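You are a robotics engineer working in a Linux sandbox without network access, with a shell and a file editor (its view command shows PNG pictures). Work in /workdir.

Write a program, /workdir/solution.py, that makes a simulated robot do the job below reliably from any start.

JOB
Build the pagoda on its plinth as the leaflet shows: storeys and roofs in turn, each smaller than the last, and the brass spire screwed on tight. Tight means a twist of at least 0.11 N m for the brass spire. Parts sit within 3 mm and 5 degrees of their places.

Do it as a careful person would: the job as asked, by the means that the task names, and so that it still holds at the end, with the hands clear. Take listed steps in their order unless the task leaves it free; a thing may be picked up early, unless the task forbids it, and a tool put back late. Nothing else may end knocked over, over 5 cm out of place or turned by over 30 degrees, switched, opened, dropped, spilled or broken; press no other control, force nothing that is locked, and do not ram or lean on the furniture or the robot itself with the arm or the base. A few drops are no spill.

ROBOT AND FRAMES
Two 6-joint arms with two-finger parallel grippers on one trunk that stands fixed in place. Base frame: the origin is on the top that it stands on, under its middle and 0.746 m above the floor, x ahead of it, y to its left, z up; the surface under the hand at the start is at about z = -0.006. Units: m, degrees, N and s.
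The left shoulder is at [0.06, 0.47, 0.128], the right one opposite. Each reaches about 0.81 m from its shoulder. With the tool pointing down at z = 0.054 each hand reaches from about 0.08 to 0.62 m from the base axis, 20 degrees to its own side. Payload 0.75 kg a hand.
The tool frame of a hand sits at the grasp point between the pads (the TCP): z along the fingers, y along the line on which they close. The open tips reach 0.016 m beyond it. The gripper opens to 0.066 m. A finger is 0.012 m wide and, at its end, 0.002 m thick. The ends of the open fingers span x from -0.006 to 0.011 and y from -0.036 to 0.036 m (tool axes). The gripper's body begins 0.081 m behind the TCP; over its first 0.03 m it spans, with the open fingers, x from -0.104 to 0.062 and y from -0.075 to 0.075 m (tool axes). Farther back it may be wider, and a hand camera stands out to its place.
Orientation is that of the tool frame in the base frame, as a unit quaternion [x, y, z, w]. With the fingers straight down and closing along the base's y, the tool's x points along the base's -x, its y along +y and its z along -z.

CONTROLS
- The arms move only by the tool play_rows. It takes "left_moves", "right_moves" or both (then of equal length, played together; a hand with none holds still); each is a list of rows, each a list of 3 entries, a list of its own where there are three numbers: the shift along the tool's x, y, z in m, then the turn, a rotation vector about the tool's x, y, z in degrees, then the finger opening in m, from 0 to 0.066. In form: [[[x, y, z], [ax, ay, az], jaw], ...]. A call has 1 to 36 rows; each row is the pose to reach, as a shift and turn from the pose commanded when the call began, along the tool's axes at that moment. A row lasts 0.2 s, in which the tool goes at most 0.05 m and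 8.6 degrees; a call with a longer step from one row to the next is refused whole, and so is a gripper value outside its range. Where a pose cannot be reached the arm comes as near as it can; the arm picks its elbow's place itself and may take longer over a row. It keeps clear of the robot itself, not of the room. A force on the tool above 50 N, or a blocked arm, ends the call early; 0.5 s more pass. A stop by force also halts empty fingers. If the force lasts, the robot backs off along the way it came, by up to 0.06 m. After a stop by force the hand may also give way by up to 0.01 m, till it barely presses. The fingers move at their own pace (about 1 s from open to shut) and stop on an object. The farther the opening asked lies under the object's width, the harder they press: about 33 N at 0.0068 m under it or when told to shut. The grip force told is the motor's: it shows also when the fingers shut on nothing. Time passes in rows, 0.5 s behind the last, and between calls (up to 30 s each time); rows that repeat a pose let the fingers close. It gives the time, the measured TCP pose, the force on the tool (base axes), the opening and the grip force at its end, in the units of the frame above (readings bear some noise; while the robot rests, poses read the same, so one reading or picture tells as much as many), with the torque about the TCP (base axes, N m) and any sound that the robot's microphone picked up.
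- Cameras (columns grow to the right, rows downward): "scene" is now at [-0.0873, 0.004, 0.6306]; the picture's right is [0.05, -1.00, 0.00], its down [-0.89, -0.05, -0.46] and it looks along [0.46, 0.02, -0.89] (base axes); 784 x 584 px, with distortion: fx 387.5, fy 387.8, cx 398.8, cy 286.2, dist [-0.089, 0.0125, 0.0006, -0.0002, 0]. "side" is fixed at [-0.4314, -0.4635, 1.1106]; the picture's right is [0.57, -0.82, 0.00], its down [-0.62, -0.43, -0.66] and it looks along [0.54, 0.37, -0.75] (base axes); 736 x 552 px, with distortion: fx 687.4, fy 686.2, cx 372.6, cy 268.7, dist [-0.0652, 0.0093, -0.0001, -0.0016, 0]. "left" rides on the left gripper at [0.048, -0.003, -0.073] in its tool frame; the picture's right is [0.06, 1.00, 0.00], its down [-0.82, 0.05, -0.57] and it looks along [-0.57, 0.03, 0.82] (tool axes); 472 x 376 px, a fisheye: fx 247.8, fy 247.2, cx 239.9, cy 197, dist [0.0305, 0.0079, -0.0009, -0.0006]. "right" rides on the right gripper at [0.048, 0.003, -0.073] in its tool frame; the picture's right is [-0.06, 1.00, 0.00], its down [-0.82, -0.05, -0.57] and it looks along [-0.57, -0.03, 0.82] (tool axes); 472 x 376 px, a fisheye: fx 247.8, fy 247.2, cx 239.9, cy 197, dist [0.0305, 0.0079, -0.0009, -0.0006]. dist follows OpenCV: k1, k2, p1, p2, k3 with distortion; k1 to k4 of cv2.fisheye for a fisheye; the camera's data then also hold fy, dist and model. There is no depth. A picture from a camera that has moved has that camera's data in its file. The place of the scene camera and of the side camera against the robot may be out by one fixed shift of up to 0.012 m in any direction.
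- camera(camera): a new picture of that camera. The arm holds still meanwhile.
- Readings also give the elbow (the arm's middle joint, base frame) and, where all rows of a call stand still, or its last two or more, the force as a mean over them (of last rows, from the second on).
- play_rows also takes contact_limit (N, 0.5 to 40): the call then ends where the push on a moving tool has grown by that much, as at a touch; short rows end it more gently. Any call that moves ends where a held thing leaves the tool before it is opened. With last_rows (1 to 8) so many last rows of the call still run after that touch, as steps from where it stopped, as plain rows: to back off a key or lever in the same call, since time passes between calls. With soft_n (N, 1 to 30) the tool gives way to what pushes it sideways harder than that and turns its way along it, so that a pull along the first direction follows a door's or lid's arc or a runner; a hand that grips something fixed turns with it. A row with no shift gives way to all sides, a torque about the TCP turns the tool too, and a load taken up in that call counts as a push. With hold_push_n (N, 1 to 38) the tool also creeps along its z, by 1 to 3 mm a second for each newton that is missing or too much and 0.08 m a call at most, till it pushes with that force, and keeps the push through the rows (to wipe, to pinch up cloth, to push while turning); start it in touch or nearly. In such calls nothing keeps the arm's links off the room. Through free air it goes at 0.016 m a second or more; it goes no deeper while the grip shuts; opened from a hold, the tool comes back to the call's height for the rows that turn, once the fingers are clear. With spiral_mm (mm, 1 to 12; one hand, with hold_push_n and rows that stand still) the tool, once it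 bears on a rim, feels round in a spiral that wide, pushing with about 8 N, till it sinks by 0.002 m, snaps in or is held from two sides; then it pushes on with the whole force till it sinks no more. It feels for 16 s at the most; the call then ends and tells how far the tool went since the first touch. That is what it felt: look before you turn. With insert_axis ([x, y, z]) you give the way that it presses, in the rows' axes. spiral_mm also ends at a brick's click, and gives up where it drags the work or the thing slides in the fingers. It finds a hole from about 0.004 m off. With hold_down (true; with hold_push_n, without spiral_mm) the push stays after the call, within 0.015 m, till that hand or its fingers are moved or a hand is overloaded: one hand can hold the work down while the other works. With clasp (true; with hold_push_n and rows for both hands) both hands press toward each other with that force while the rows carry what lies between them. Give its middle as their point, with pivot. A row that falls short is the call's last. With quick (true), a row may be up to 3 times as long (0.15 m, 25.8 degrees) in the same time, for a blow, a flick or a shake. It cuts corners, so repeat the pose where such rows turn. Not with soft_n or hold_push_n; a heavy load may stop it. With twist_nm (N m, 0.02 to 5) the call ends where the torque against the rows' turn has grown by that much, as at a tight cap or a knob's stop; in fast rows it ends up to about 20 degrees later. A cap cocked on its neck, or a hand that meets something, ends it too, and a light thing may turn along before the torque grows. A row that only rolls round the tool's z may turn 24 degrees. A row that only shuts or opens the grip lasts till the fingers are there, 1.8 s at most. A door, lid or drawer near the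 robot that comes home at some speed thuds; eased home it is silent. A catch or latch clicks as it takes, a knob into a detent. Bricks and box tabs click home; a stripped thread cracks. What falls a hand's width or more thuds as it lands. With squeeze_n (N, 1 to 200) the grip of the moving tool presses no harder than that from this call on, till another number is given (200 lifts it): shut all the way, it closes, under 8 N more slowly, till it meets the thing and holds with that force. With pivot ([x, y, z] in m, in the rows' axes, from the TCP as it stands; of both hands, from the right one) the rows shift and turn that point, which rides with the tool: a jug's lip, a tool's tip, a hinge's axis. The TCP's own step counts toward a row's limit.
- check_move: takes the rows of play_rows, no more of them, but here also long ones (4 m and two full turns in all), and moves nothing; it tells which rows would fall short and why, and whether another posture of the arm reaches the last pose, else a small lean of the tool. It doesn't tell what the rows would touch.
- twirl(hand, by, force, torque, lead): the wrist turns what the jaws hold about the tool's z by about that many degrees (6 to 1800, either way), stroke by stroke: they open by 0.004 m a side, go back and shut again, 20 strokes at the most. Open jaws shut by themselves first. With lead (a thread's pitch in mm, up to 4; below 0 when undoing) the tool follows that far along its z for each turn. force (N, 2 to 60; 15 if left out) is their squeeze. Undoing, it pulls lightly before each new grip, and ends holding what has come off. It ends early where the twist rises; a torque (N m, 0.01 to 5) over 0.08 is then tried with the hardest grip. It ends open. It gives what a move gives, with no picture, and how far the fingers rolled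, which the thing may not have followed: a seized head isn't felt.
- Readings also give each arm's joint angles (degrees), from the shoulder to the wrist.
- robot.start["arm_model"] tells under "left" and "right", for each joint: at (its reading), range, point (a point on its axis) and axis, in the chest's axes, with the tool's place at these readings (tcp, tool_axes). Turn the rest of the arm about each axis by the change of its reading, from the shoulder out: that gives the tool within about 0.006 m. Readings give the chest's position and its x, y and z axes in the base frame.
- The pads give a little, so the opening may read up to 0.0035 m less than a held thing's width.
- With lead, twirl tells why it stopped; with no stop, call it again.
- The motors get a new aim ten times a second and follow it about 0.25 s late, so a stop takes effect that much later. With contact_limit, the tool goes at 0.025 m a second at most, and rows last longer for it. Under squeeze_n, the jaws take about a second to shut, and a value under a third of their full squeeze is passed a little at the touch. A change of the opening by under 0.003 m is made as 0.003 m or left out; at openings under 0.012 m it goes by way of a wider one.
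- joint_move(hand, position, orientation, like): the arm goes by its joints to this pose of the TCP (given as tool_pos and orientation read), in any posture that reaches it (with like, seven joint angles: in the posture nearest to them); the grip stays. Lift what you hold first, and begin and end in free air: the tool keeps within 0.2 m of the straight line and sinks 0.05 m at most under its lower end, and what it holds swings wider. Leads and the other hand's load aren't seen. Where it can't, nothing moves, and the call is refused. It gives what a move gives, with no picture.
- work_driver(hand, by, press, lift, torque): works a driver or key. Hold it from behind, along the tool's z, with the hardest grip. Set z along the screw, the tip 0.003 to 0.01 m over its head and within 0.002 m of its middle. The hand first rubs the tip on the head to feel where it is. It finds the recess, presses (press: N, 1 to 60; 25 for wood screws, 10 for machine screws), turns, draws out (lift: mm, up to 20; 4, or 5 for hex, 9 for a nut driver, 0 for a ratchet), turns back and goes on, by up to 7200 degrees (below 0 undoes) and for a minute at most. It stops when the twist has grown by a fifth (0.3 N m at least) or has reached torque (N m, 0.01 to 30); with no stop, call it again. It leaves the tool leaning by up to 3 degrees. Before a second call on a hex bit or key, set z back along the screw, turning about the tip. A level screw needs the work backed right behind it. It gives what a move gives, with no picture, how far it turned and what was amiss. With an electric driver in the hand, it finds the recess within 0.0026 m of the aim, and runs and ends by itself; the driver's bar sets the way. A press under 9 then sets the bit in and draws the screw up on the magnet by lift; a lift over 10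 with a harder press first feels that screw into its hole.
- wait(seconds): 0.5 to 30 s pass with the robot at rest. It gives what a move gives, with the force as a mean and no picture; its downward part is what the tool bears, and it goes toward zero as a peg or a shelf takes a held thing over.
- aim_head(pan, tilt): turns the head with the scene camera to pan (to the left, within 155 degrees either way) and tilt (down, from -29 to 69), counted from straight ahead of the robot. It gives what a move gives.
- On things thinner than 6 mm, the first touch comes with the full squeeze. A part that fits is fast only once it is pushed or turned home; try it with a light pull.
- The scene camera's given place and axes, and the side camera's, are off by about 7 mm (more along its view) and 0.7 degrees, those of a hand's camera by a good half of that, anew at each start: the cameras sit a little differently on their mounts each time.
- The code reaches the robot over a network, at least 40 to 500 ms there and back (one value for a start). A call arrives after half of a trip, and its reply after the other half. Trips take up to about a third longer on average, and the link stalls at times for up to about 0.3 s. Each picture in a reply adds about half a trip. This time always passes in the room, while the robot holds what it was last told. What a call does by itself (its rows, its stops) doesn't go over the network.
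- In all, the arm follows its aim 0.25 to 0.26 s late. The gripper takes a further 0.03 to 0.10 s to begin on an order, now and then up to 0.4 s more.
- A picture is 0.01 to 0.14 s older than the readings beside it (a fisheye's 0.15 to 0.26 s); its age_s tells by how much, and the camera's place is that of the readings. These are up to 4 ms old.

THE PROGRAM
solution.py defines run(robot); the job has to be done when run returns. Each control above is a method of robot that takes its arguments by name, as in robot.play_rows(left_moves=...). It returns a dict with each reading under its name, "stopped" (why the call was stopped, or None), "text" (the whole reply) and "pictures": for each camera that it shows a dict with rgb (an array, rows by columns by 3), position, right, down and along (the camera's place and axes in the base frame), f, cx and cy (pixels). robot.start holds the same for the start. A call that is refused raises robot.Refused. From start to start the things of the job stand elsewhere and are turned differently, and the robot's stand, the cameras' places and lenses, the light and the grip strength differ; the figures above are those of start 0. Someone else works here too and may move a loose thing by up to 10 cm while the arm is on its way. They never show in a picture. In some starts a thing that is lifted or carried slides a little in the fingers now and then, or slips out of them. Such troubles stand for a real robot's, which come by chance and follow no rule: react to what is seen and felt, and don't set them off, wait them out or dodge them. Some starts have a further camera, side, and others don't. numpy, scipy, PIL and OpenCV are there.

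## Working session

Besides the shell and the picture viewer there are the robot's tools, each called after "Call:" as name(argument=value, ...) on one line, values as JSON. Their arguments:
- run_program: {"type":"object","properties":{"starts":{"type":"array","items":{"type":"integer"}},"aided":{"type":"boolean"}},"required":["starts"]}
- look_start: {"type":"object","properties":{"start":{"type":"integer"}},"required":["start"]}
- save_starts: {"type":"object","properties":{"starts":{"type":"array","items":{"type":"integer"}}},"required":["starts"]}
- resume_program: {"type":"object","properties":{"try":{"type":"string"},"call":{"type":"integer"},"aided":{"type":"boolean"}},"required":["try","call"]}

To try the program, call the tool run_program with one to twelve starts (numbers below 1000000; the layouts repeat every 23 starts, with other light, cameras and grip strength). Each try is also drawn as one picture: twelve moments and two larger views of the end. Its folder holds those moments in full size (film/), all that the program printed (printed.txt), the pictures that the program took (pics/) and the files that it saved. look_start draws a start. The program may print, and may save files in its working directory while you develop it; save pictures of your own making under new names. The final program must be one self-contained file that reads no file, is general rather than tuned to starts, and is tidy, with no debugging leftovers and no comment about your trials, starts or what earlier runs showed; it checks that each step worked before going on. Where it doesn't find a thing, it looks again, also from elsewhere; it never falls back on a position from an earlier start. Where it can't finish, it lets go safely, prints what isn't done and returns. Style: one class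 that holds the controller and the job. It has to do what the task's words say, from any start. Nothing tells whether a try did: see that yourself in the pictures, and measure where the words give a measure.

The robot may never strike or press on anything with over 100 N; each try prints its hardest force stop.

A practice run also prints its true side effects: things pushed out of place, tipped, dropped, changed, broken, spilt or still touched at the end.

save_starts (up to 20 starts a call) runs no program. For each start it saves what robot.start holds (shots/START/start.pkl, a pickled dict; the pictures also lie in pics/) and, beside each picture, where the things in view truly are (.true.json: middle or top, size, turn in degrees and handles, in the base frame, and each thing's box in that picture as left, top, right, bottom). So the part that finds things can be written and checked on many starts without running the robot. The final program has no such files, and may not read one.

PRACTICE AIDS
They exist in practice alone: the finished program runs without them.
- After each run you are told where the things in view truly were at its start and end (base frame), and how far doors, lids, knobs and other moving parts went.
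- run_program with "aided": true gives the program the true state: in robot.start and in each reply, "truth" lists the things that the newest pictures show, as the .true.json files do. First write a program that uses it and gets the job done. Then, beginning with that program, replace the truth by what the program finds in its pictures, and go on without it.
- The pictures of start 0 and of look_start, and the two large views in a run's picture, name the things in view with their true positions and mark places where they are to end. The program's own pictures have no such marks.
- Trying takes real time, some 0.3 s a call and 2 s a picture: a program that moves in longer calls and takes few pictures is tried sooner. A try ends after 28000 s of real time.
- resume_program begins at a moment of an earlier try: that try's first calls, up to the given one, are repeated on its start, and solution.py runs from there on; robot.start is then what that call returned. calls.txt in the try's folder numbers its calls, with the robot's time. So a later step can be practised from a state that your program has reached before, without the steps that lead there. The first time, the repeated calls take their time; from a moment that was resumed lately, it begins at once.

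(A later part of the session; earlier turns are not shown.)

```bash
cd /workdir && ls && wc -l src/*.py && cat mk.sh && cat src/c0.py
```

```text
__pycache__
col.py
dump.py
fing.pkl
fing.py
geo.pkl
geo.py
geo2.py
geo3.py
geo4.pkl
geo4.py
hyst.pkl
kin.py
lib.py
mk.sh
mont.py
pics
runs
shots
solution.py
src
start0
t1.py
t10.py
t11.py
t2.py
t3.py
t4.py
t5.py
t6.py
t7.py
t8.py
t9.py
vis.py
  339 src/c0.py
  229 src/c1.py
   68 src/c2.py
   32 src/c3.py
   89 src/dev.py
   10 src/e0.py
   17 src/e1.py
   20 src/e2.py
   19 src/e3.py
   77 src/k0.py
   65 src/k1.py
  126 src/v0.py
   89 src/v1.py
   85 src/v2.py
  112 src/v3.py
   11 src/x0.py
 1388 total
#!/bin/bash
# mk.sh final | mk.sh dev 'extra python'
cd /workdir/src; cat v0.py v1.py v2.py v3.py k0.py k1.py c?.py > ../solution.py
if [ "$1" = dev ]; then cat x0.py dev.py >> ../solution.py; echo "$2" >> ../solution.py; fi
python3 -m py_compile ../solution.py

PARK = {hand: downward((0.3, SHOULDERS[hand][1], 0.28)) for hand in SHOULDERS}
TIPS = pose((0.0045, 0, 0.0169))
STICTION = np.radians([0.35, 0.65, 0.45, 0.15, 0.15, 0.15])
DOWN = np.array([0, 0, -1.0])
NOTHING = (np.zeros((0, 3)), np.zeros(0))

def grip(k, quarter, pitch):
    """Tool pose in a part's axes, with the pads' ends on its middle."""
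    depth = PARTS[k].tips + 0.005 * abs(np.sin(np.radians(pitch)))
    return downward((0, 0, depth + 0.005), quarter, pitch) @ pose((0, 0, 0.005 / np.cos(np.radians(pitch)))) @ inv(TIPS)

def spire_grip(yaw, pitch):
    """Tool pose in the spire's axes: from the side with the pads' middle on its foot, from above with the wrist's axis."""
    return downward((0, 0, 0.009), yaw, pitch) @ pose((-0.0045, 0, -0.0124) if abs(pitch) > 45 else (0, 0, -0.0105))

def lies(T):
    return T[2, 2] < 0.7

def settled(k, T):
    """The nearest pose in which a part can rest on a level top."""
    if k == SPIRE and lies(T):
        resting = turn('z', np.degrees(np.arctan2(T[1, 2], T[0, 2]))) @ LYING
        return pose(carry(T, (0, 0, 0.009)) - 0.009 * resting[:3, 2], resting[:3, :3])
    return upright(T)

class Builder:
    """Stacks the pagoda with both arms, steering each move by the cameras."""

    def __init__(self, robot):
        self.robot = robot
        self.read, self.gap, self.aim, self.mount = {}, {}, {}, {}
        self.jaw = dict.fromkeys(SHOULDERS, OPEN)
        self.held = dict.fromkeys(SHOULDERS)
        self.trim = {hand: np.zeros(6) for hand in SHOULDERS}
        self.unsure = {hand: np.diag(np.radians([1.3, 0.9, 1.1, 2.5, 2.5, 2.5]) ** 2) for hand in SHOULDERS}
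        self.places, self.stack = {}, [np.eye(4)]
        self.table, self.leaflet, self.floor = 0.0, None, None
        self.head, self.head_fix, self.seat = None, np.eye(4), None
        self.note(robot.start)

    # Moving the arms

    def note(self, reply):
        for hand in SHOULDERS:
            if hand + '_tool_pos' in reply:
                self.read[hand] = solve(hand, read_pose(reply, hand))
                self.gap[hand] = reply[hand + '_finger_gap']
        self.reply = reply
        return reply

    def tool(self, hand):
        """Where the tool truly is: its reading, with the joints' learnt offsets."""
        return forward(hand, self.read[hand] + self.trim[hand])

    def joints(self, hand, T):
        return solve(hand, T) - self.trim[hand]

    def reset(self, hand, rise=0.02):
        """Go up a little to a command that is known exactly."""
        q = self.read[hand]
        for T in (lifted(forward(hand, q), rise), forward(hand, q - np.radians([0, 3, 0, 0, 0, 0]))):
            try:
                self.note(self.robot.joint_move(hand=hand, position=T[:3, 3].tolist(), like=list(self.reply[hand + '_joint angles']),
                                                orientation=Rotation.from_matrix(T[:3, :3]).as_quat().tolist()))
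                self.aim[hand] = solve(hand, T)
                return
            except self.robot.Refused:
                continue
        self.aim[hand] = q - droop(hand, q)

    def play(self, hand, stops, jaw=None, stride=0.04, rest=1, **options):
        """Command these joint angles one after the other."""
        self.jaw[hand] = self.jaw[hand] if jaw is None else jaw
        path = [self.aim[hand]]
        for q in stops:
            path += list(line(hand, path[-1], q, stride)) + [q] * rest
        for at in range(1, len(path), 20):
            back = inv(forward(hand, self.aim[hand]))
            steps = [untwist(back @ T) for T in forward(hand, path[at:at + 20])]
            rows = [[step[:3].tolist(), np.degrees(step[3:]).tolist(), float(self.jaw[hand])] for step in steps]
            reply = self.note(self.robot.play_rows(**{hand + '_moves': rows}, **options))
            self.aim[hand] = path[at:at + 20][-1]
            if reply['stopped'] or any('out of reach' in key for key in reply):
                self.reset(hand)
                raise RuntimeError(f'the {hand} arm stopped short: {reply["stopped"] or "out of reach"}')

    def fingers(self, hand, jaw, **options):
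        self.play(hand, [self.aim[hand]], jaw, rest=2, **options)

    def shift(self, hand, step, **options):
        """Move the tool straight by step (base axes) and tell how far it went that way."""
        before = self.tool(hand)
        change = self.joints(hand, pose(step) @ before) - self.read[hand]
        if not np.isfinite(change).all():
            raise RuntimeError(f'the {hand} arm is at the end of its reach')
        slip = self.aim[hand] + droop(hand, self.read[hand]) - self.read[hand]
        free = np.where(slip * change < 0, np.sign(change) * 1.6 * STICTION, 0) * (np.abs(change) > 0.5 * STICTION)
        self.play(hand, [self.aim[hand] + free + change * share for share in (0.1, 0.4, 0.7, 1, 1)], rest=0, **options)
        return (self.tool(hand) - before)[:3, 3] @ unit(np.array(step))

    def approach(self, hand, goal, point=(0, 0, 0.016), within=0.0009, tries=6):
        """Settle on goal from above, with each joint's friction taken up the way that it goes on downward."""
        q = self.joints(hand, goal)
        trend = self.joints(hand, lifted(goal, -0.008)) - q
        if not np.isfinite(trend).all():
            raise RuntimeError(f'the {hand} arm cannot reach its goal')
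        way = np.sign(trend)
        lead = way * STICTION - droop(hand, q)
        if np.abs(self.aim[hand] - self.read[hand] - lead).max() < np.radians(0.7) and apart(goal, self.tool(hand))[0] < 0.012:
            lead = np.r_[(self.aim[hand] - self.read[hand])[:3], lead[3:]]
        for attempt in range(tries):
            back = q + lead - trend - way * (2 * STICTION + np.radians(0.25))
            self.play(hand, [back, back, q + lead - trend * 0.6, q + lead - trend * 0.25, q + lead, q + lead], rest=0, stride=0.025)
            miss = carry(goal, point) - carry(self.tool(hand), point)
            if np.linalg.norm(miss * (1, 1, 0.5)) < within * (1 + 0.1 * attempt):
                break
            lead = lead + (q - self.read[hand]) * (0.9, 0.9, 0.9, 0.5, 0.5, 0.5) / (1 + 0.5 * attempt)

    # Keeping clear

    def level(self, k):
        """Base-frame pose of a built part, or of the seat for the next one."""
        return self.places[0] @ (self.stack[k] if k < len(self.stack) else self.stack[-1] @ pose((0, 0, PARTS[k - 1].rise)))

    def things(self, without=()):
        poses = {**self.places, **{k: self.level(k) for k in range(len(self.stack)) if 0 in self.places}}
        return [b for k, T in poses.items() if k not in without for b in part_boxes(k, T)]

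    def balls(self, hand, tools=None, load=None):
        tools = self.tool(hand) if tools is None else tools
        load = load or self.held[hand]
        centres, radii = arm_balls(hand, tools, PARTS[load.k].width if load else OPEN)
        if load:
            points = carry(load.pose, part_balls(load.k)) @ np.swapaxes(tools[..., :3, :3], -1, -2) + tools[..., None, :3, 3]
            centres, radii = np.concatenate([centres, points], -2), np.r_[radii, [0.008] * points.shape[-2]]
        return centres, radii

    def room(self, hand, tools, without=(), load=None, other=None, low=False):
        """The least distance of the arm and its load from anything, at each tool pose; low leaves out fingers over the table."""
        centres, radii = self.balls(hand, np.asarray(tools), load)
        gaps = clearance(FIXED + [HEAD] + [self.leaflet] * bool(self.leaflet) + self.things(without), centres, radii).min(-1)
        gaps[..., UPPER_ARM] = 1
        height = centres[..., 2] - radii - self.table
        height[..., :8] += low
        height[..., UPPER_ARM.stop:] += low
        gaps = np.minimum(gaps, height)
        far, sizes = self.balls(OTHER[hand]) if other is None else other
        if len(far):
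            gaps = np.minimum(gaps, (np.linalg.norm(centres[..., None, :] - far, axis=-1) - sizes).min(-1) - radii)
        return np.nan_to_num(gaps.min(-1), nan=-1)

    def travel(self, hand, goal):
        """Take the cheapest way to goal that keeps clear of everything known."""
        ends = [self.read[hand] + self.trim[hand], solve(hand, goal)]
        if not np.isfinite(ends).all():
            raise RuntimeError(f'the {hand} arm cannot reach its goal')
        nodes = list(ends)
        for T in forward(hand, ends):
            inward = unit((SHOULDERS[hand] - T[:3, 3]) * (1, 1, 0))
            nodes += [solve(hand, pose(pull * inward - rise * DOWN) @ T) for rise in (0, 0.03, 0.07, 0.13, 0.2, 0.28)
                      for pull in (0, 0.08, 0.18) if rise or pull]
        for share in (0, 0.5, 1):
            middle = ends[0] + share * (ends[1] - ends[0])
            for out, z in ((0.25, 0.2), (0.25, 0.38), (0.4, 0.15), (0.4, 0.33)):
                q = solve(hand, downward(SHOULDERS[hand] * (1, 1, 0) + (out, 0, z)))
                nodes.append(np.r_[middle[0], q[1:5], middle[5]])
        nodes = np.array(ends + [np.clip(q, LOWEST, HIGHEST) for q in nodes[2:] if np.isfinite(q).all()])
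        tools = forward(hand, nodes)[:, :3, 3]
        cost = np.linalg.norm(tools[:, None] - tools, axis=-1) + 0.1 * np.abs(nodes[:, None] - nodes).max(-1) + 0.05
        least, fresh = {}, True
        while fresh:
            before, route = dijkstra(cost, indices=0, return_predecessors=True)[1], [1]
            while route[0]:
                route.insert(0, before[route[0]])
            legs = list(zip(route, route[1:]))
            fresh = [leg for leg in legs if leg not in least]
            for a, b in fresh:
                gaps = self.room(hand, forward(hand, line(hand, nodes[a], nodes[b], 0.015)))
                least[a, b] = gaps.min()
                cost[a, b] += 0.1 * np.sum(np.maximum(1 - gaps / 0.035, 0) ** 3)
        if min(least[leg] for leg in legs) < min(0.004, *self.room(hand, forward(hand, ends)) - 0.003):
            raise RuntimeError(f'no free way for the {hand} arm')
        stops = nodes[route[1:]] - self.trim[hand]
        self.play(hand, stops - droop(hand, stops), stride=0.03 if self.held[hand] else 0.04)

    def park(self):
        for hand in sorted(SHOULDERS, key=lambda hand: -self.tool(hand)[2, 3]):
            if apart(self.tool(hand), PARK[hand])[0] > 0.04:
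                self.travel(hand, PARK[hand])

    # Seeing

    def look(self, camera):
        view = make_view(self.robot.camera(camera=camera)['pictures'][camera])
        if camera in self.mount:
            view.pose = self.tool(camera) @ self.mount[camera]
            view.hidden = finger_mask(view, self.mount[camera], self.gap[camera])
        elif camera == 'scene':
            view.pose = view.pose @ self.head_fix
        view.known = cover(view, FIXED + [self.leaflet] * bool(self.leaflet)) if camera == 'scene' else view.known
        if camera == 'scene':
            for hand in SHOULDERS:
                view.hidden |= cover(view, (), *self.balls(hand))
        return view

    def calibrate(self):
        """Find how the three cameras sit: the hands' by their fingers, the head's by the arms' base plates."""
        for hand in SHOULDERS:
            self.reset(hand)
            self.fingers(hand, OPEN)
            views = []
            for T in (downward(PARK[hand][:3, 3] + (0.06, -0.3 * SHOULDERS[hand][1], 0), 0, -15), PARK[hand]):
                self.travel(hand, T)
                views.append(self.look(hand))
            self.mount[hand] = find_mount(views, inv(forward(hand, self.read[hand])) @ views[-1].pose)
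        self.turn_head(0, 62)
        view = self.look('scene')
        view.hidden |= cover(view, FIXED[2:])
        lever = np.eye(6)
        lever[:3, 3:] = np.cross(view.pose[:3, 3], np.eye(3)).T
        plates = search(view, PLATES, [turn('z', a) for a in (-1, 0, 1)], lattice(0.032, 0.004, np.arange(-0.032, 0.033, 0.008)),
                        lever @ spread(0.012, 0.012, 0.6, 0.6) @ lever.T)
        if plates.score > 0.5:
            self.head_fix = inv(plates.pose @ view.pose)

    def turn_head(self, pan, tilt):
        if self.head != (pan, tilt):
            self.note(self.robot.aim_head(pan=pan, tilt=tilt))
            self.head = (pan, tilt)

    def built(self):
        """The built parts as a group in the plinth's axes."""
        return [(PARTS[k].shape, T) for k, T in enumerate(self.stack)]

    def survey(self, needed):
        """Look over the table with the head and note all that lies there; the hands look for needed parts that it misses."""
        self.park()
        loose, seen = list(range(len(self.stack), SPIRE + 1)) + [0] * (len(self.stack) == 1), {}
        for count, direction in enumerate(((0, 62), (30, 58), (-30, 58), (0, 45))):
            self.turn_head(*direction)
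            view = self.look('scene')
            if self.leaflet is None:
                self.leaflet = find_leaflet(view, self.table)
                view.known |= cover(view, [self.leaflet] * bool(self.leaflet))
            if len(self.stack) > 1:
                if not count:
                    self.follow_tower(view)
                view.known |= cover(view, [b for k in range(len(self.stack)) for b in part_boxes(k, self.level(k))])
            fits = find_parts(view, [k for k in loose if k not in seen], (0.25, 0, self.table), 0.62)
            if self.floor is None and len(fits) > 3:
                self.table = float(np.median([(view.pose @ f.pose)[2, 3] for k, f in fits.items() if k != SPIRE]))
            if not count:
                self.floor = top_view(view, (0.25, 0, self.table), 0.62)
            for k, found in fits.items():
                T, eye = view.pose @ found.pose, view.pose[:3, 3]
                seen[k] = T if k == SPIRE else pose(eye + (T[:3, 3] - eye) * (self.table - eye[2]) / (T[2, 3] - eye[2]), upright(T)[:3, :3])
            if SPIRE in seen and SPIRE in self.places and apart(seen[SPIRE], self.places[SPIRE])[0] < 0.04:
                seen[SPIRE] = self.places[SPIRE]
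            self.places.update(seen)
            if all(k in self.places for k in (needed if count else loose)):
                return
        for k in needed:
            if k not in self.places:
                self.sweep(k)

    def follow_tower(self, view):
        """Find the tower again in the head's picture, also if it has been pushed."""
        for span, step, yaws in ((0.01, 0.002, [0]), (0.12, 0.004, range(-40, 41, 10))):
            guesses = [self.places[0] @ turn('z', yaw) for yaw in yaws]
            found = search(view, self.built(), guesses, lattice(span, step), spread(0.004, 0.002, 0.5, 3))
            if found.score > 0.5:
                T = upright(view.pose @ found.pose)
                T[2, 3] = self.table
                self.places[0] = T
                return

    def sweep(self, k):
        """Search the table for a part with the hands' cameras."""
        for x, y in ((0.5, 0.08), (0.5, -0.08), (0.3, 0.2), (0.3, -0.2), (0.5, 0.35), (0.5, -0.35), (0.1, 0.2), (0.1, -0.2),
                     (0.3, 0.55), (0.3, -0.55), (0.25, 0.01), (-0.08, 0.22), (-0.08, -0.22)):
            hand = 'left' if y > 0 else 'right'
            tools = np.array([downward((x, y, z), yaw, pitch) @ pose((0, 0, -0.15)) for z in (0, 0.06)
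                              for yaw in range(0, 360, 20) for pitch in (15, 35, 50)])
            ease = self.merit(hand, tools, ())
            if ease.max() < 0.3:
                continue
            if apart(self.tool(OTHER[hand]), PARK[OTHER[hand]])[0] > 0.04:
                self.park()
            self.travel(hand, tools[ease.argmax()])
            view = self.look(hand)
            view.known = cover(view, FIXED + self.things() + [self.leaflet] * bool(self.leaflet))
            found = find_parts(view, [k], (x, y, self.table), 0.22).get(k)
            if found:
                self.places[k] = settled(k, view.pose @ found.pose)
                return
        raise RuntimeError(f'cannot find the {PARTS[k].name}')

    def sight(self, hand, view, group, guess, span, vague, others=(), learn=False):
        """Fit a group near its guessed pose in a hand's picture; with learn, what differs corrects the joints' offsets."""
        q = self.read[hand] + self.trim[hand]
        J = np.stack([untwist(inv(guess) @ forward(hand, q) @ inv(forward(hand, q + 1e-5 * e)) @ guess) for e in np.eye(6)], 1) / 1e-5
        doubt = J @ self.unsure[hand] @ J.T + vague
        if span:
            values, axes = np.linalg.eigh(doubt[3:, 3:])
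            leans = [s * np.sqrt(value) * axis for value, axis in zip(values, axes.T) if value > 0.03 ** 2 for s in (-1.3, 1.3)]
            shifts = lattice(span, 0.0035, (-0.3 * span, 0, 0.3 * span)) @ facing(guess[:3, 3] - view.pose[:3, 3]).T
            found = search(view, group, [guess @ twist(np.r_[0, 0, 0, lean]) for lean in [np.zeros(3)] + leans], shifts, doubt, others, 3)
        else:
            found = fit(view, group, inv(view.pose) @ guess, doubt, others, reaches=(7, 4, 3, 2))
        if learn and found.score > 0.4:
            self.learn(hand, J, untwist(inv(guess) @ view.pose @ found.pose), vague + 3 * found.doubt)
            view.pose = self.tool(hand) @ self.mount[hand]
        return found

    def learn(self, hand, J, miss, noise):
        total = inv(J @ self.unsure[hand] @ J.T + noise)
        if miss @ total @ miss < 30:
            gain = self.unsure[hand] @ J.T @ total
            self.trim[hand] = self.trim[hand] + gain @ miss
            self.unsure[hand] = self.unsure[hand] - gain @ J @ self.unsure[hand] + np.eye(6) * np.radians(0.12) ** 2

    def locate(self, hand, k, first):
        """Find a loose part with the hand's camera, also where it has been moved to; tells how far that is."""
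        view, group, guess = self.look(hand), [(PARTS[k].shape, np.eye(4))], self.places[k]
        vague = spread(0.005, 0.004, 0.5, 2) if first else spread(0.003, 0.003, 0.5, 1)
        if k == SPIRE:
            vague = spread(0.002, 0.004, 0.5, 0.5) + np.diag([0, 0.004, 0, np.radians(10 if first else 3) * lies(guess), 0, 0]) ** 2
        found = self.sight(hand, view, group, guess, 0.035 if first else 0.007, vague, learn=first and k != SPIRE)
        if found.score < 0.5:
            wide = find_parts(view, [k], guess[:3, 3], 0.16)
            if k not in wide:
                del self.places[k]
                raise RuntimeError(f'the {PARTS[k].name} is not where it was')
            found = wide[k]
        self.places[k] = quartered(settled(k, view.pose @ found.pose), guess)
        if lies(guess) != lies(self.places[k]):
            raise RuntimeError(f'the {PARTS[k].name} rests another way')
        return apart(guess, self.places[k])[0]
```

```bash
cd /workdir && cat src/c1.py
```

```text
    # Picking up and putting down

    def merit(self, hand, grips, without, load=None):
        """How comfortably the arm takes each of these poses and leaves it upward: below 0 it cannot, 1 is ample."""
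        grips = np.asarray(grips)
        ease = np.min([slack(hand, lifted(grips, rise)) for rise in (-0.005, 0.05)], 0) / 12
        able = ease > 0
        if able.any():
            ease[able] = np.minimum(ease[able], self.room(hand, grips[able], without, load, NOTHING, low=True) / 0.025)
        return np.minimum(ease, 1 + 0.02 * ease)

    def best_grips(self, k, T, seat=False):
        """For each hand and pitch, the merit and the best quarter turn of a grip on the part at T."""
        best = {}
        for hand in SHOULDERS:
            for pitch in (-20, -10, 0, 10, 20, 30, 36):
                grips = [T @ grip(k, quarter, pitch) for quarter in (0, 90, 180, 270)]
                ease = self.merit(hand, grips, range(k + 1) if seat else [k])
                q = np.nan_to_num(solve(hand, np.array(grips)))
                ease = ease - 0.03 * np.abs(q[:, 5] + q[:, 3]) - 0.003 * abs(pitch - 15) * (ease > 0.2)
                best[hand, pitch] = (ease.max(), 90 * ease.argmax())
        return best

    def pick(self, hand, k, hold):
        """Take a part from the table with the tool at hold, a pose in its axes."""
        part = PARTS[k]
        for _ in range(4):
            self.travel(hand, lifted(self.places[k] @ hold, 0.05))
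            if self.locate(hand, k, True) < 0.03:
                break
        for _ in range(4):
            above = 0.02 if k == SPIRE else part.rise + 0.006 - part.tips
            if self.merit(hand, [self.places[k] @ hold], [k])[0] < -0.2:
                raise RuntimeError(f'the {part.name} needs another grip')
            self.approach(hand, lifted(self.places[k] @ hold, above), within=0.0012)
            moved = self.locate(hand, k, False)
            if moved > 0.02:
                raise RuntimeError(f'the {part.name} has been moved')
            miss = (inv(self.places[k] @ hold @ TIPS) @ lifted(self.tool(hand) @ TIPS, -above))[:3, 3]
            if abs(miss[1]) < 0.0015 + 0.1 * (OPEN - part.width) and np.linalg.norm(miss) < 0.004:
                break
        drop = (self.tool(hand) - self.places[k] @ hold)[2, 3]
        if self.shift(hand, drop * DOWN) < drop - 0.005:
            self.shift(hand, -0.04 * DOWN)
            raise RuntimeError(f'the fingers met the {part.name}')
        self.fingers(hand, 0)
        if not -0.006 < self.gap[hand] - part.width < 0.002:
            self.release(hand)
            raise RuntimeError(f'missed the {part.name}')
        self.held[hand] = SimpleNamespace(k=k, rest=LYING if lies(self.places[k]) else np.eye(4), pose=inv(self.tool(hand)) @ self.places.pop(k))
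        self.shift(hand, -0.03 * DOWN)
        self.check_hold(hand)

    def check_hold(self, hand):
        """Make sure that the part is still between the fingers, and measure how it sits there."""
        load = self.held[hand]
        if self.gap[hand] < PARTS[load.k].width - 0.007:
            self.held[hand] = None
            self.fingers(hand, OPEN)
            raise RuntimeError(f'the {PARTS[load.k].name} slipped out')
        view, group = self.look(hand), [(PARTS[load.k].shape, np.eye(4))]
        found = search(view, group, [self.tool(hand) @ load.pose], lattice(0.008, 0.002, (-0.004, 0, 0.004)), spread(0.003, 0.003, 2, 2))
        if found.score > 0.4:
            load.pose = self.mount[hand] @ found.pose
        return view

    def release(self, hand):
        load, self.held[hand] = self.held[hand], None
        if load and load.k >= len(self.stack):
            self.places[load.k] = settled(load.k, self.tool(hand) @ load.pose)
        self.fingers(hand, OPEN)
        self.shift(hand, -0.035 * DOWN)

    def lower(self, hand, most, step=0.003):
        """Go down in short steps until the load is borne; tells whether it is."""
        start, gone = self.tool(hand)[2, 3], 0
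        while gone < most:
            self.shift(hand, step * DOWN)
            gone += step
            if gone - (start - self.tool(hand)[2, 3]) > 0.003:
                return True
        return False

    def put_down(self, hand, spot):
        load = self.held[hand]
        self.travel(hand, lifted(spot, 0.035) @ inv(load.pose))
        self.check_hold(hand)
        self.approach(hand, lifted(spot, 0.008) @ inv(load.pose), within=0.003)
        self.lower(hand, 0.024, 0.004)
        self.release(hand)

    def free_spots(self, radius, without):
        """Places on the bare table with this much room round them."""
        top = self.floor
        bare = top.seen & (top.grey < 0.5) & (np.abs(top.red) < 0.3) & (top.light > -0.3)
        bare = cv2.morphologyEx(bare.astype(np.uint8), cv2.MORPH_CLOSE, disc(0.005))
        wide = cv2.distanceTransform(bare, cv2.DIST_L2, 5) * CELL > radius
        places = top.places[::14, ::14][wide[::14, ::14]]
        return places[clearance(self.things(without), places + (0, 0, 0.01), np.full(len(places), radius)).min(-1) > 0]

    def best_spot(self, k, rest, near, *needs):
        """A free pose on the table, turned from rest, that suits one grip out of each need, a list of (hand, hold)."""
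        places = self.free_spots(1.42 * max(PARTS[k].half, 0.025) + 0.025, [k])
        if not len(places):
            raise RuntimeError('no free spot on the table')
        spots = np.array([pose(place) @ turn('z', yaw) @ rest for place in places for yaw in range(0, 360, 30)])
        ease = np.ones(len(spots))
        for need in needs:
            able = ease > 0
            ease[able] = np.minimum(ease[able], np.max([self.merit(hand, spots[able] @ hold, [k]) for hand, hold in need], 0))
        if ease.max() <= 0:
            raise RuntimeError(f'no spot on the table suits the {PARTS[k].name}')
        return spots[np.argmax(np.where(ease > 0, ease - 0.4 * np.linalg.norm(spots[:, :3, 3] - near, axis=1), -9))]

    # Stacking

    def watch_pose(self, hand, target, obstacle):
        """A pose from which this hand's camera sees target from the side, clear of the obstacle's balls."""
        tools, taste = [], []
        for heading in range(0, 360, 12):
            for slope, lean, distance in ((32, 14, 0.21), (32, 22, 0.21), (32, 30, 0.22), (42, 20, 0.21), (22, 25, 0.22), (30, 20, 0.27)):
                T = downward((0, 0, 0), heading, 90 - slope - lean)
                sight = T[:3, :3] @ (-np.sin(np.radians(lean)), 0, np.cos(np.radians(lean)))
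                tools.append(pose(target - distance * sight - T[:3, :3] @ self.mount[hand][:3, 3]) @ T)
                behind = target + np.outer(np.linspace(0.1, 0.7, 13), sight)
                dark = clearance(FIXED, behind[behind[:, 2] > -0.03], np.zeros(1)).min(initial=1)
                taste.append(-0.02 * abs(slope - 32) - 4 * distance - 0.01 * lean + 3 * min(dark, 0.1))
        tools = np.array(tools)
        ease = np.minimum(slack(hand, tools) / 6, 1)
        able = ease > 0
        ease[able] = np.minimum(ease[able], self.room(hand, tools[able], other=obstacle) / 0.035)
        if ease.max() < 0.2:
            raise RuntimeError('no pose to watch from')
        return tools[np.argmax(np.where(ease > 0.2, ease + taste, -9))]

    def tower(self):
        """The built parts as a group in the axes of the next seat."""
        back = inv(self.level(len(self.stack))) @ self.places[0]
        return [(shape, back @ T) for shape, T in self.built()]

    def find_seat(self, eye, view, others=()):
        """Search this hand's picture for the tower, and note where the next seat is."""
        found = self.sight(eye, view, self.tower(), self.level(len(self.stack)), 0.035, spread(0.004, 0.004, 0.6, 1.5), others, True)
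        if found.score < 0.4:
            raise RuntimeError('the tower is not as expected')
        self.seat = view.pose @ found.pose

    def see_seat(self, view, others):
        """The pose of the next seat in the watching hand's picture."""
        tower, guess = self.tower(), inv(view.pose) @ self.seat
        others = [(shape, guess @ T) for shape, T in tower[:-4]] + others
        found = fit(view, tower[-4:], guess, spread(0.0015, 0.0015, 0.5, 0.6), others, reaches=(5, 3, 2, 2))
        if found.score < 0.35:
            raise RuntimeError('the tower is not as expected')
        self.seat = view.pose @ found.pose
        return found.pose

    def see_part(self, view, group, guess, span):
        """The pose of a part over the tower in the watching hand's picture."""
        seat = inv(view.pose) @ self.seat
        shifts = lattice(span, 0.003, (-0.008, 0, 0.008)) @ facing(guess[:3, 3] - view.pose[:3, 3]).T
        found = search(view, group, [guess], shifts, spread(0.005, 0.005, 2, 2), [(shape, seat @ T) for shape, T in self.tower()])
        if found.score < 0.35:
            raise RuntimeError('cannot see the part over the tower')
        return found.pose

    def offset(self, hand, span=0.006):
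        """The held part's pose in the axes of its seat, as the other hand's camera sees the two."""
        load, view = self.held[hand], self.look(OTHER[hand])
        group = [(PARTS[load.k].shape, np.eye(4)), (finger_solids(self.gap[hand]), inv(load.pose))]
        seen = self.see_part(view, group, load.bias @ self.tool(hand) @ load.pose, span)
        load.bias = view.pose @ seen @ inv(self.tool(hand) @ load.pose)
        return inv(self.see_seat(view, [(shape, seen @ T) for shape, T in group])) @ seen

    def align(self, hand, spin):
        """Bring the held part just over its peg; tells how high it then is over its seat."""
        load, hover = self.held[hand], pose((0, 0, 0.0145)) @ spin
        for attempt in range(7):
            offset = self.offset(hand, 0.006 if attempt else 0.03)
            miss = untwist(offset @ inv(spin))
            near = np.linalg.norm(miss[:2]) < 0.0007 + 0.0002 * attempt and 0.011 < miss[2] < 0.018
            if attempt and near and np.degrees(abs(miss[5])) < 1 + 0.15 * attempt and np.degrees(np.linalg.norm(miss[3:5])) < 2.5:
                return miss[2]
            self.approach(hand, self.tool(hand) @ load.pose @ inv(offset) @ hover @ inv(load.pose), load.pose[:3, 3])
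        raise RuntimeError(f'cannot line the {PARTS[load.k].name} up')

    def place(self, hand, quarter):
        """Set the held part on the tower while the other hand watches, and see that it sits."""
        load, eye, spin = self.held[hand], OTHER[hand], turn('z', quarter)
        k, load.bias = load.k, np.eye(4)
        seat = self.level(k)
        self.travel(eye, self.watch_pose(eye, seat[:3, 3], self.balls(hand, lifted(seat @ spin, 0.02) @ inv(load.pose))))
        self.find_seat(eye, self.look(eye))
        self.travel(hand, lifted(seat @ spin, 0.035) @ inv(load.pose))
        for _ in range(4):
            self.check_hold(hand)
            height = self.align(hand, spin)
            self.lower(hand, height + 0.008)
            if self.offset(hand)[2, 3] < 0.005:
                break
            self.shift(hand, -0.018 * DOWN)
        else:
            raise RuntimeError(f'the {PARTS[k].name} does not go onto its peg')
        self.release(hand)
        view = self.look(eye)
        seen = self.see_part(view, [(PARTS[k].shape, np.eye(4))], self.seat, 0.009)
        distance, angle = apart(self.see_seat(view, [(PARTS[k].shape, seen)]), seen)
        if distance > 0.006 or angle > 6:
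            raise RuntimeError(f'the {PARTS[k].name} does not sit')
        del self.places[k]
        self.stack.append(self.stack[-1] @ pose((0, 0, PARTS[k - 1].rise)))

    def add(self, k):
        """Bring one storey or roof to the tower, by way of a spot on the table if no one grip serves at both ends."""
        self.survey([k] + [0] * (k == 1))
        picks, seats = self.best_grips(k, self.places[k]), self.best_grips(k, self.level(k), seat=True)
        hand, pitch = max(picks, key=lambda key: min(picks[key][0], seats[key][0]))
        if min(picks[hand, pitch][0], seats[hand, pitch][0]) > 0.15:
            self.pick(hand, k, grip(k, picks[hand, pitch][1], pitch))
            self.place(hand, seats[hand, pitch][1] - picks[hand, pitch][1])
        else:
            giver, taker = max(picks, key=picks.get), max(seats, key=seats.get)
            hold = grip(k, picks[giver][1], giver[1])
            spot = self.best_spot(k, np.eye(4), (self.places[k] + self.places[0])[:3, 3] / 2, [(giver[0], hold)],
                                  [(taker[0], grip(k, quarter, taker[1])) for quarter in (0, 90, 180, 270)])
            self.pick(giver[0], k, hold)
            self.put_down(giver[0], spot)
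```

```bash
cd /workdir && cat src/c2.py src/c3.py src/x0.py src/dev.py src/e0.py
```

```text
    # The spire

    def spire_stance(self):
        """The hand, heading and least tilt of the tool with which the spire can be set on and turned."""
        seat, options = pose(self.level(SPIRE)[:3, 3]), []
        for hand, shoulder in SHOULDERS.items():
            out = seat[:3, 3] - shoulder
            yaw = np.degrees(np.arctan2(out[1], out[0]))
            for pitch in range(0, 33, 2):
                tools = [seat @ spire_grip(yaw + swing, pitch) for swing in (-30, 0, 30)] + [lifted(seat @ spire_grip(yaw, pitch), 0.02)]
                ease = min(slack(hand, tools).min() / 3, self.room(hand, tools, range(SPIRE + 1), other=NOTHING).min() / 0.015)
                options.append((min(ease, 1) - 0.01 * pitch - 0.01 * np.linalg.norm(out), hand, yaw, pitch))
        return max(options)[1:]

    def stand_spire(self, taker, pitch):
        """Stand the lying spire up by tipping the hand over; first lay it somewhere handier if need be."""
        T = self.places[SPIRE]
        slanted = [(hand, angle) for angle in (68, 73, 78) for hand in SHOULDERS]
        ease = [self.merit(hand, [T @ spire_grip(0, angle)], [SPIRE])[0] for hand, angle in slanted]
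        if max(ease) > 0.4:
            hand, angle = slanted[int(np.argmax([min(e, 0.6) - 0.02 * angle for e, (_, angle) in zip(ease, slanted)]))]
            hold, lean = spire_grip(0, angle), angle - 53
            rest = lifted(turn('y', lean), PARTS[SPIRE].half * np.sin(np.radians(lean)))
            needs = [(taker, inv(rest) @ spire_grip(yaw, pitch)) for yaw in (0, 90, 180, 270)]
        else:
            holds = [(hand, spire_grip(yaw, sign * angle)) for hand in SHOULDERS for yaw, sign in ((0, 1), (180, -1)) for angle in range(72, 133, 10)]
            hand, hold = max(holds, key=lambda option: self.merit(option[0], [T @ option[1]], [SPIRE])[0])
            rest, needs = LYING, [(side, spire_grip(0, 68)) for side in SHOULDERS]
        spot = self.best_spot(SPIRE, rest, T[:3, 3], [(hand, hold)], needs)
        self.pick(hand, SPIRE, hold)
        self.put_down(hand, spot)

    def crown(self):
        self.survey([SPIRE])
        hand, yaw, pitch = self.spire_stance()
        if lies(self.places[SPIRE]):
            self.stand_spire(hand, pitch)
            return
        holds = np.array([spire_grip(heading, pitch) for heading in range(0, 360, 15)])
        tools = self.places[SPIRE] @ holds
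        ease = self.merit(hand, tools, [SPIRE]) - 0.1 * np.abs(np.nan_to_num(solve(hand, tools))[:, 5])
        self.pick(hand, SPIRE, holds[ease.argmax()])
        self.mount_spire(hand, yaw, pitch)

    def mount_spire(self, hand, yaw, pitch):
        """Set the held spire on its stud, steering by this hand's own camera."""
        load, seat = self.held[hand], self.level(SPIRE)
        self.travel(hand, pose(seat[:3, 3] - 0.028 * DOWN) @ spire_grip(yaw, pitch))
        self.find_seat(hand, self.check_hold(hand), [(PARTS[SPIRE].shape, inv(self.mount[hand]) @ load.pose)])
        for attempt in range(7):
            offset = self.spire_offset(hand)
            lean = np.cross(offset[:3, 2], (0, 0, 1))
            if attempt and np.linalg.norm(offset[:2, 3]) < 0.0005 + 0.00015 * attempt and 0.014 < offset[2, 3] < 0.022 and np.linalg.norm(lean) < 0.035:
                break
            hover = twist(np.r_[0, 0, 0.018, lean]) @ pose(axes=offset[:3, :3])
            self.approach(hand, self.tool(hand) @ load.pose @ inv(offset) @ hover @ inv(load.pose), load.pose[:3, 3], 0.0007)
        self.screw(hand)

    def spire_offset(self, hand):
        view = self.check_hold(hand)
        seen = inv(self.mount[hand]) @ self.held[hand].pose
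        return inv(self.see_seat(view, [(PARTS[SPIRE].shape, seen)])) @ seen

    def screw(self, hand):
        self.lower(hand, 0.02, 0.002)
        self.spire_offset(hand)
        raise SystemExit

    def recover(self):
        """Leave both hands empty and open."""
        for hand, load in self.held.items():
            if load and self.gap[hand] > PARTS[load.k].width - 0.007:
                self.shift(hand, -0.03 * DOWN)
                self.set_aside(hand)
            self.held[hand] = None
            if self.jaw[hand] < OPEN:
                self.fingers(hand, OPEN)

    def set_aside(self, hand):
        """Put the held part down on the handiest free spot."""
        load = self.held[hand]
        self.put_down(hand, self.best_spot(load.k, load.rest, self.tool(hand)[:3, 3], [(hand, inv(load.pose))]))

    def build(self):
        self.calibrate()
        troubles = 0
        while len(self.stack) <= SPIRE and troubles < 4:
            try:
                self.recover()
                if len(self.stack) < SPIRE:
                    self.add(len(self.stack))
                else:
                    self.crown()
            except RuntimeError as trouble:
                troubles += 1
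                print(f'Trying again: {trouble}')
        self.park()

def run(robot):
    Builder(robot).build()

import pickle
np.set_printoptions(suppress=True,linewidth=200,precision=2)
NAMES=['pagoda plinth']+[n+' pagoda '+k for n in ('largest','second largest','second smallest','smallest') for k in ('storey','roof')]+['brass spire']
def truepose(t):
    if 'spire' in t['name']: return pose(t['centre'])@turn('z',t['yaw'])@turn('y',t['tilt'])@pose((0,0,-.0275))
    return pose([*t['centre'][:2],t['foot_top_z'][0]])@turn('z',t['yaw'])
def toolof(r,h): return pose(r[h+'_tool_pos'],Rotation.from_quat(r[h+'_orientation']).as_matrix())
def show(T):
    x=untwist(T); return np.r_[x[:3]*1e3,np.degrees(x[3:])]
I4=np.eye(4)

import time, traceback, os
from PIL import Image
DEV=SimpleNamespace(calls=0,views=[],truth={},n=0,b=None,log=[])
class Counting:
    def __init__(s,r): s.r=r;s.start=r.start;s.Refused=r.Refused
    def __getattr__(s,name):
        def call(**kw):
            r=getattr(s.r,name)(**kw);DEV.calls+=1
            for t in r.get('truth') or (): DEV.truth[t['name']]=t
            if 'time' in r: DEV.t=r['time']
            if name!='camera':
                DEV.log.append((DEV.calls,name,kw,{k:v for k,v in r.items() if k not in('pictures','truth')}))
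                if r['stopped'] or 'sound' in r: print('   !',DEV.calls,name,r['stopped'],r.get('sound'))
            return r
        return call
def flush():
    for v in DEV.views:
        sc=2 if v.fisheye else 1.5
        im=cv2.resize((255*(v.rgb/255.)**.7).astype(np.uint8),None,fx=sc,fy=sc,interpolation=cv2.INTER_CUBIC)
        e=cv2.resize(v.hidden.astype(np.uint8),im.shape[1::-1]);im[(e>0)&(cv2.erode(e,np.ones((3,3)))==0)]=(0,0,255)
        for i,(o,s) in enumerate(v.marks):
            for u,w in o: cv2.circle(im,(int(round((u+.5)*sc-.5)),int(round((w+.5)*sc-.5))),1,[(0,255,0),(0,255,255),(255,0,255)][i%3],-1)
        cv2.putText(im,v.tag+' '+' '.join('%.2f'%s for o,s in v.marks[:5]),(5,20),0,.7,(255,255,0),2)
        Image.fromarray(im).save('v%s.jpg'%v.tag,quality=85)
    DEV.views=[]
DEV.depth=0
def marking(fn):
    def g(view,*a,**k):
        DEV.depth+=1
        try: f=fn(view,*a,**k)
        finally: DEV.depth-=1
        if DEV.depth==0 and hasattr(view,'marks'):
            for x in (f.values() if isinstance(f,dict) else [f]):
                if x.rim is not None: view.marks.append((project(view,carry(x.pose,x.rim.points)),x.score))
        return f
    return g
fit,search,find_parts=marking(fit),marking(search),marking(find_parts)
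def wrap(name,after=None,before=None):
    fn=getattr(Builder,name,None)
    if fn is None: return
    def g(s,*a,**k):
        if before: before(s,*a,**k)
        r=fn(s,*a,**k)
        if after: after(s,r,*a,**k)
        return r
    setattr(Builder,name,g)
def a_look(s,v,cam):
    flush();v.marks=[];v.tag='%03d%s'%(DEV.calls,cam[0]);DEV.views.append(v)
    DEV.log.append((DEV.calls,'look',cam,snapshot(s),dict(DEV.truth)))
def snapshot(s):
    import copy
    return copy.deepcopy({k:v for k,v in vars(s).items() if k not in('robot','floor','reply')})
def say(*a): print(DEV.calls,*a,flush=True)
def tru(k): return truepose(DEV.truth[NAMES[k]]) if NAMES[k] in DEV.truth else None
def rel(k):
    if tru(k) is None or tru(k-1) is None: return ''
    return 'true %s tilt %s'%(show(quartered(inv(tru(k-1)@pose((0,0,PARTS[k-1].rise)))@tru(k),I4))[[0,1,2,5]].round(1),DEV.truth[NAMES[k]]['tilt']) if k<9 else 'true %s yaw %s tilt %s roof %s %s plinth %s'%(((np.array(DEV.truth[NAMES[9]]['centre'])-tru(8)[:3,3]-(0,0,.0555))*1e3).round(),DEV.truth[NAMES[9]]['yaw'],DEV.truth[NAMES[9]]['tilt'],DEV.truth[NAMES[8]]['yaw'],DEV.truth[NAMES[8]]['tilt'],DEV.truth[NAMES[0]]['yaw'])
def scores(): return ' '.join('%.2f'%m[1] for m in DEV.views[-1].marks) if DEV.views else ''
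wrap('look',a_look)
wrap('survey',lambda s,r,n:say('survey',sorted(s.places),(s.places[0][:3,3]*1e3).round(),DEV.truth.get(NAMES[0],{}).get('centre'),DEV.truth.get(NAMES[0],{}).get('yaw')))
wrap('locate',lambda s,r,h,k,first,*a:say(' locate',h,k,'moved %.1f'%(r*1e3),scores(),'trim',np.degrees(s.trim[h]).round(1) if first else ''))
wrap('check_hold',lambda s,r,h:VERBOSE and say(' hold',scores(),show(turn('y',180)@quartered(s.held[h].pose,turn('y',180))).round(1),'gap',s.gap[h]))
wrap('sight',lambda s,r,h,v,g,guess,*a,**k:say(' tower',h,'%.2f'%r.score,show(inv(guess)@v.pose@r.pose).round(1),np.degrees(s.trim[h]).round(1)) if g[0][0] is PARTS[0].shape else 0)
wrap('offset',lambda s,r,h,*a,**k:say(' offset',scores(),show(quartered(r,I4)).round(1),rel(s.held[h].k),s.reply[h+'_wrist_force']))
wrap('pick',before=lambda s,h,k,hold,*a,**kw:say('pick',h,k,'pitch %.0f'%np.degrees(np.arccos(-hold[2,2])),np.degrees(solve(h,s.places[k]@hold)).round(),'t',DEV.t))
wrap('put_down',before=lambda s,h,spot,*a,**k:say('put',h,spot[:3,3]))
wrap('spire_offset',lambda s,r,h,*a,**k:say(' spire',scores(),(r[:3,3]*1e3).round(1),np.degrees(r[:2,2]).round(1),rel(9),s.reply[h+'_wrist_force'],s.reply[h+'_moment']))
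wrap('spire_stance',lambda s,r:say('stance',r))
wrap('lower',lambda s,r,h,*a,**k:say(' lower',r,s.reply[h+'_wrist_force']))
wrap('place',lambda s,r,*a:say(' placed',rel(len(s.stack)-1)))
wrap('approach',lambda s,r,h,goal,point=(0,0,.016),*a,**k:say('  approach',((carry(s.tool(h),point)-carry(goal,point))*1e3).round(1)) if VERBOSE else 0)
wrap('shift',lambda s,r,h,step,**k:say('  shift %.1f of %.1f'%(r*1e3,np.linalg.norm(step)*1e3)) if VERBOSE else 0)
def checkpoint(s,*a,**k):
    pickle.dump(({k:v for k,v in vars(s).items() if k!='robot'},DEV.calls),open('state%d.pkl'%DEV.calls,'wb'))
for n in ('add','crown','mount_spire','screw','tighten'): wrap(n,before=checkpoint)
def run(robot):
    for t in robot.start.get('truth') or (): DEV.truth[t['name']]=t
    DEV.t=0
    b=Builder(Counting(robot))
    try:
        if RESUME:
            st,DEV.calls=pickle.load(open(RESUME,'rb'));vars(b).update(st);Builder.calibrate=lambda s:None
        MAIN(b)
    except SystemExit: checkpoint(b)
    except Exception: traceback.print_exc(file=__import__('sys').stdout)
    finally:
        flush();pickle.dump(DEV.log,open('log.pkl','wb'));say('end',DEV.t)
VERBOSE=False;RESUME=None;MAIN=lambda b:b.build()
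def rows(b,h,path,**k):
    back=inv(forward(h,b.aim[h]));st=[untwist(back@T) for T in forward(h,path)]
    r=b.note(b.robot.play_rows(**{h+'_moves':[[s[:3].tolist(),np.degrees(s[3:]).tolist(),float(b.jaw[h])] for s in st]},**k))
    b.aim[h]=path[-1] if not r['stopped'] else b.read[h].copy()
    return r
R6=np.radians([0,0,0,0,0,1])
def rep(b,h,tag='',look=True):
    r=b.reply
    if look: b.look(h)
    say(tag,'q6 %.1f'%np.degrees(b.read[h][5]),rel(9) if look else '',r[h+'_moment'],r[h+'_wrist_force'],r[h+'_tool_pos'],r[h+'_finger_gap'])
```

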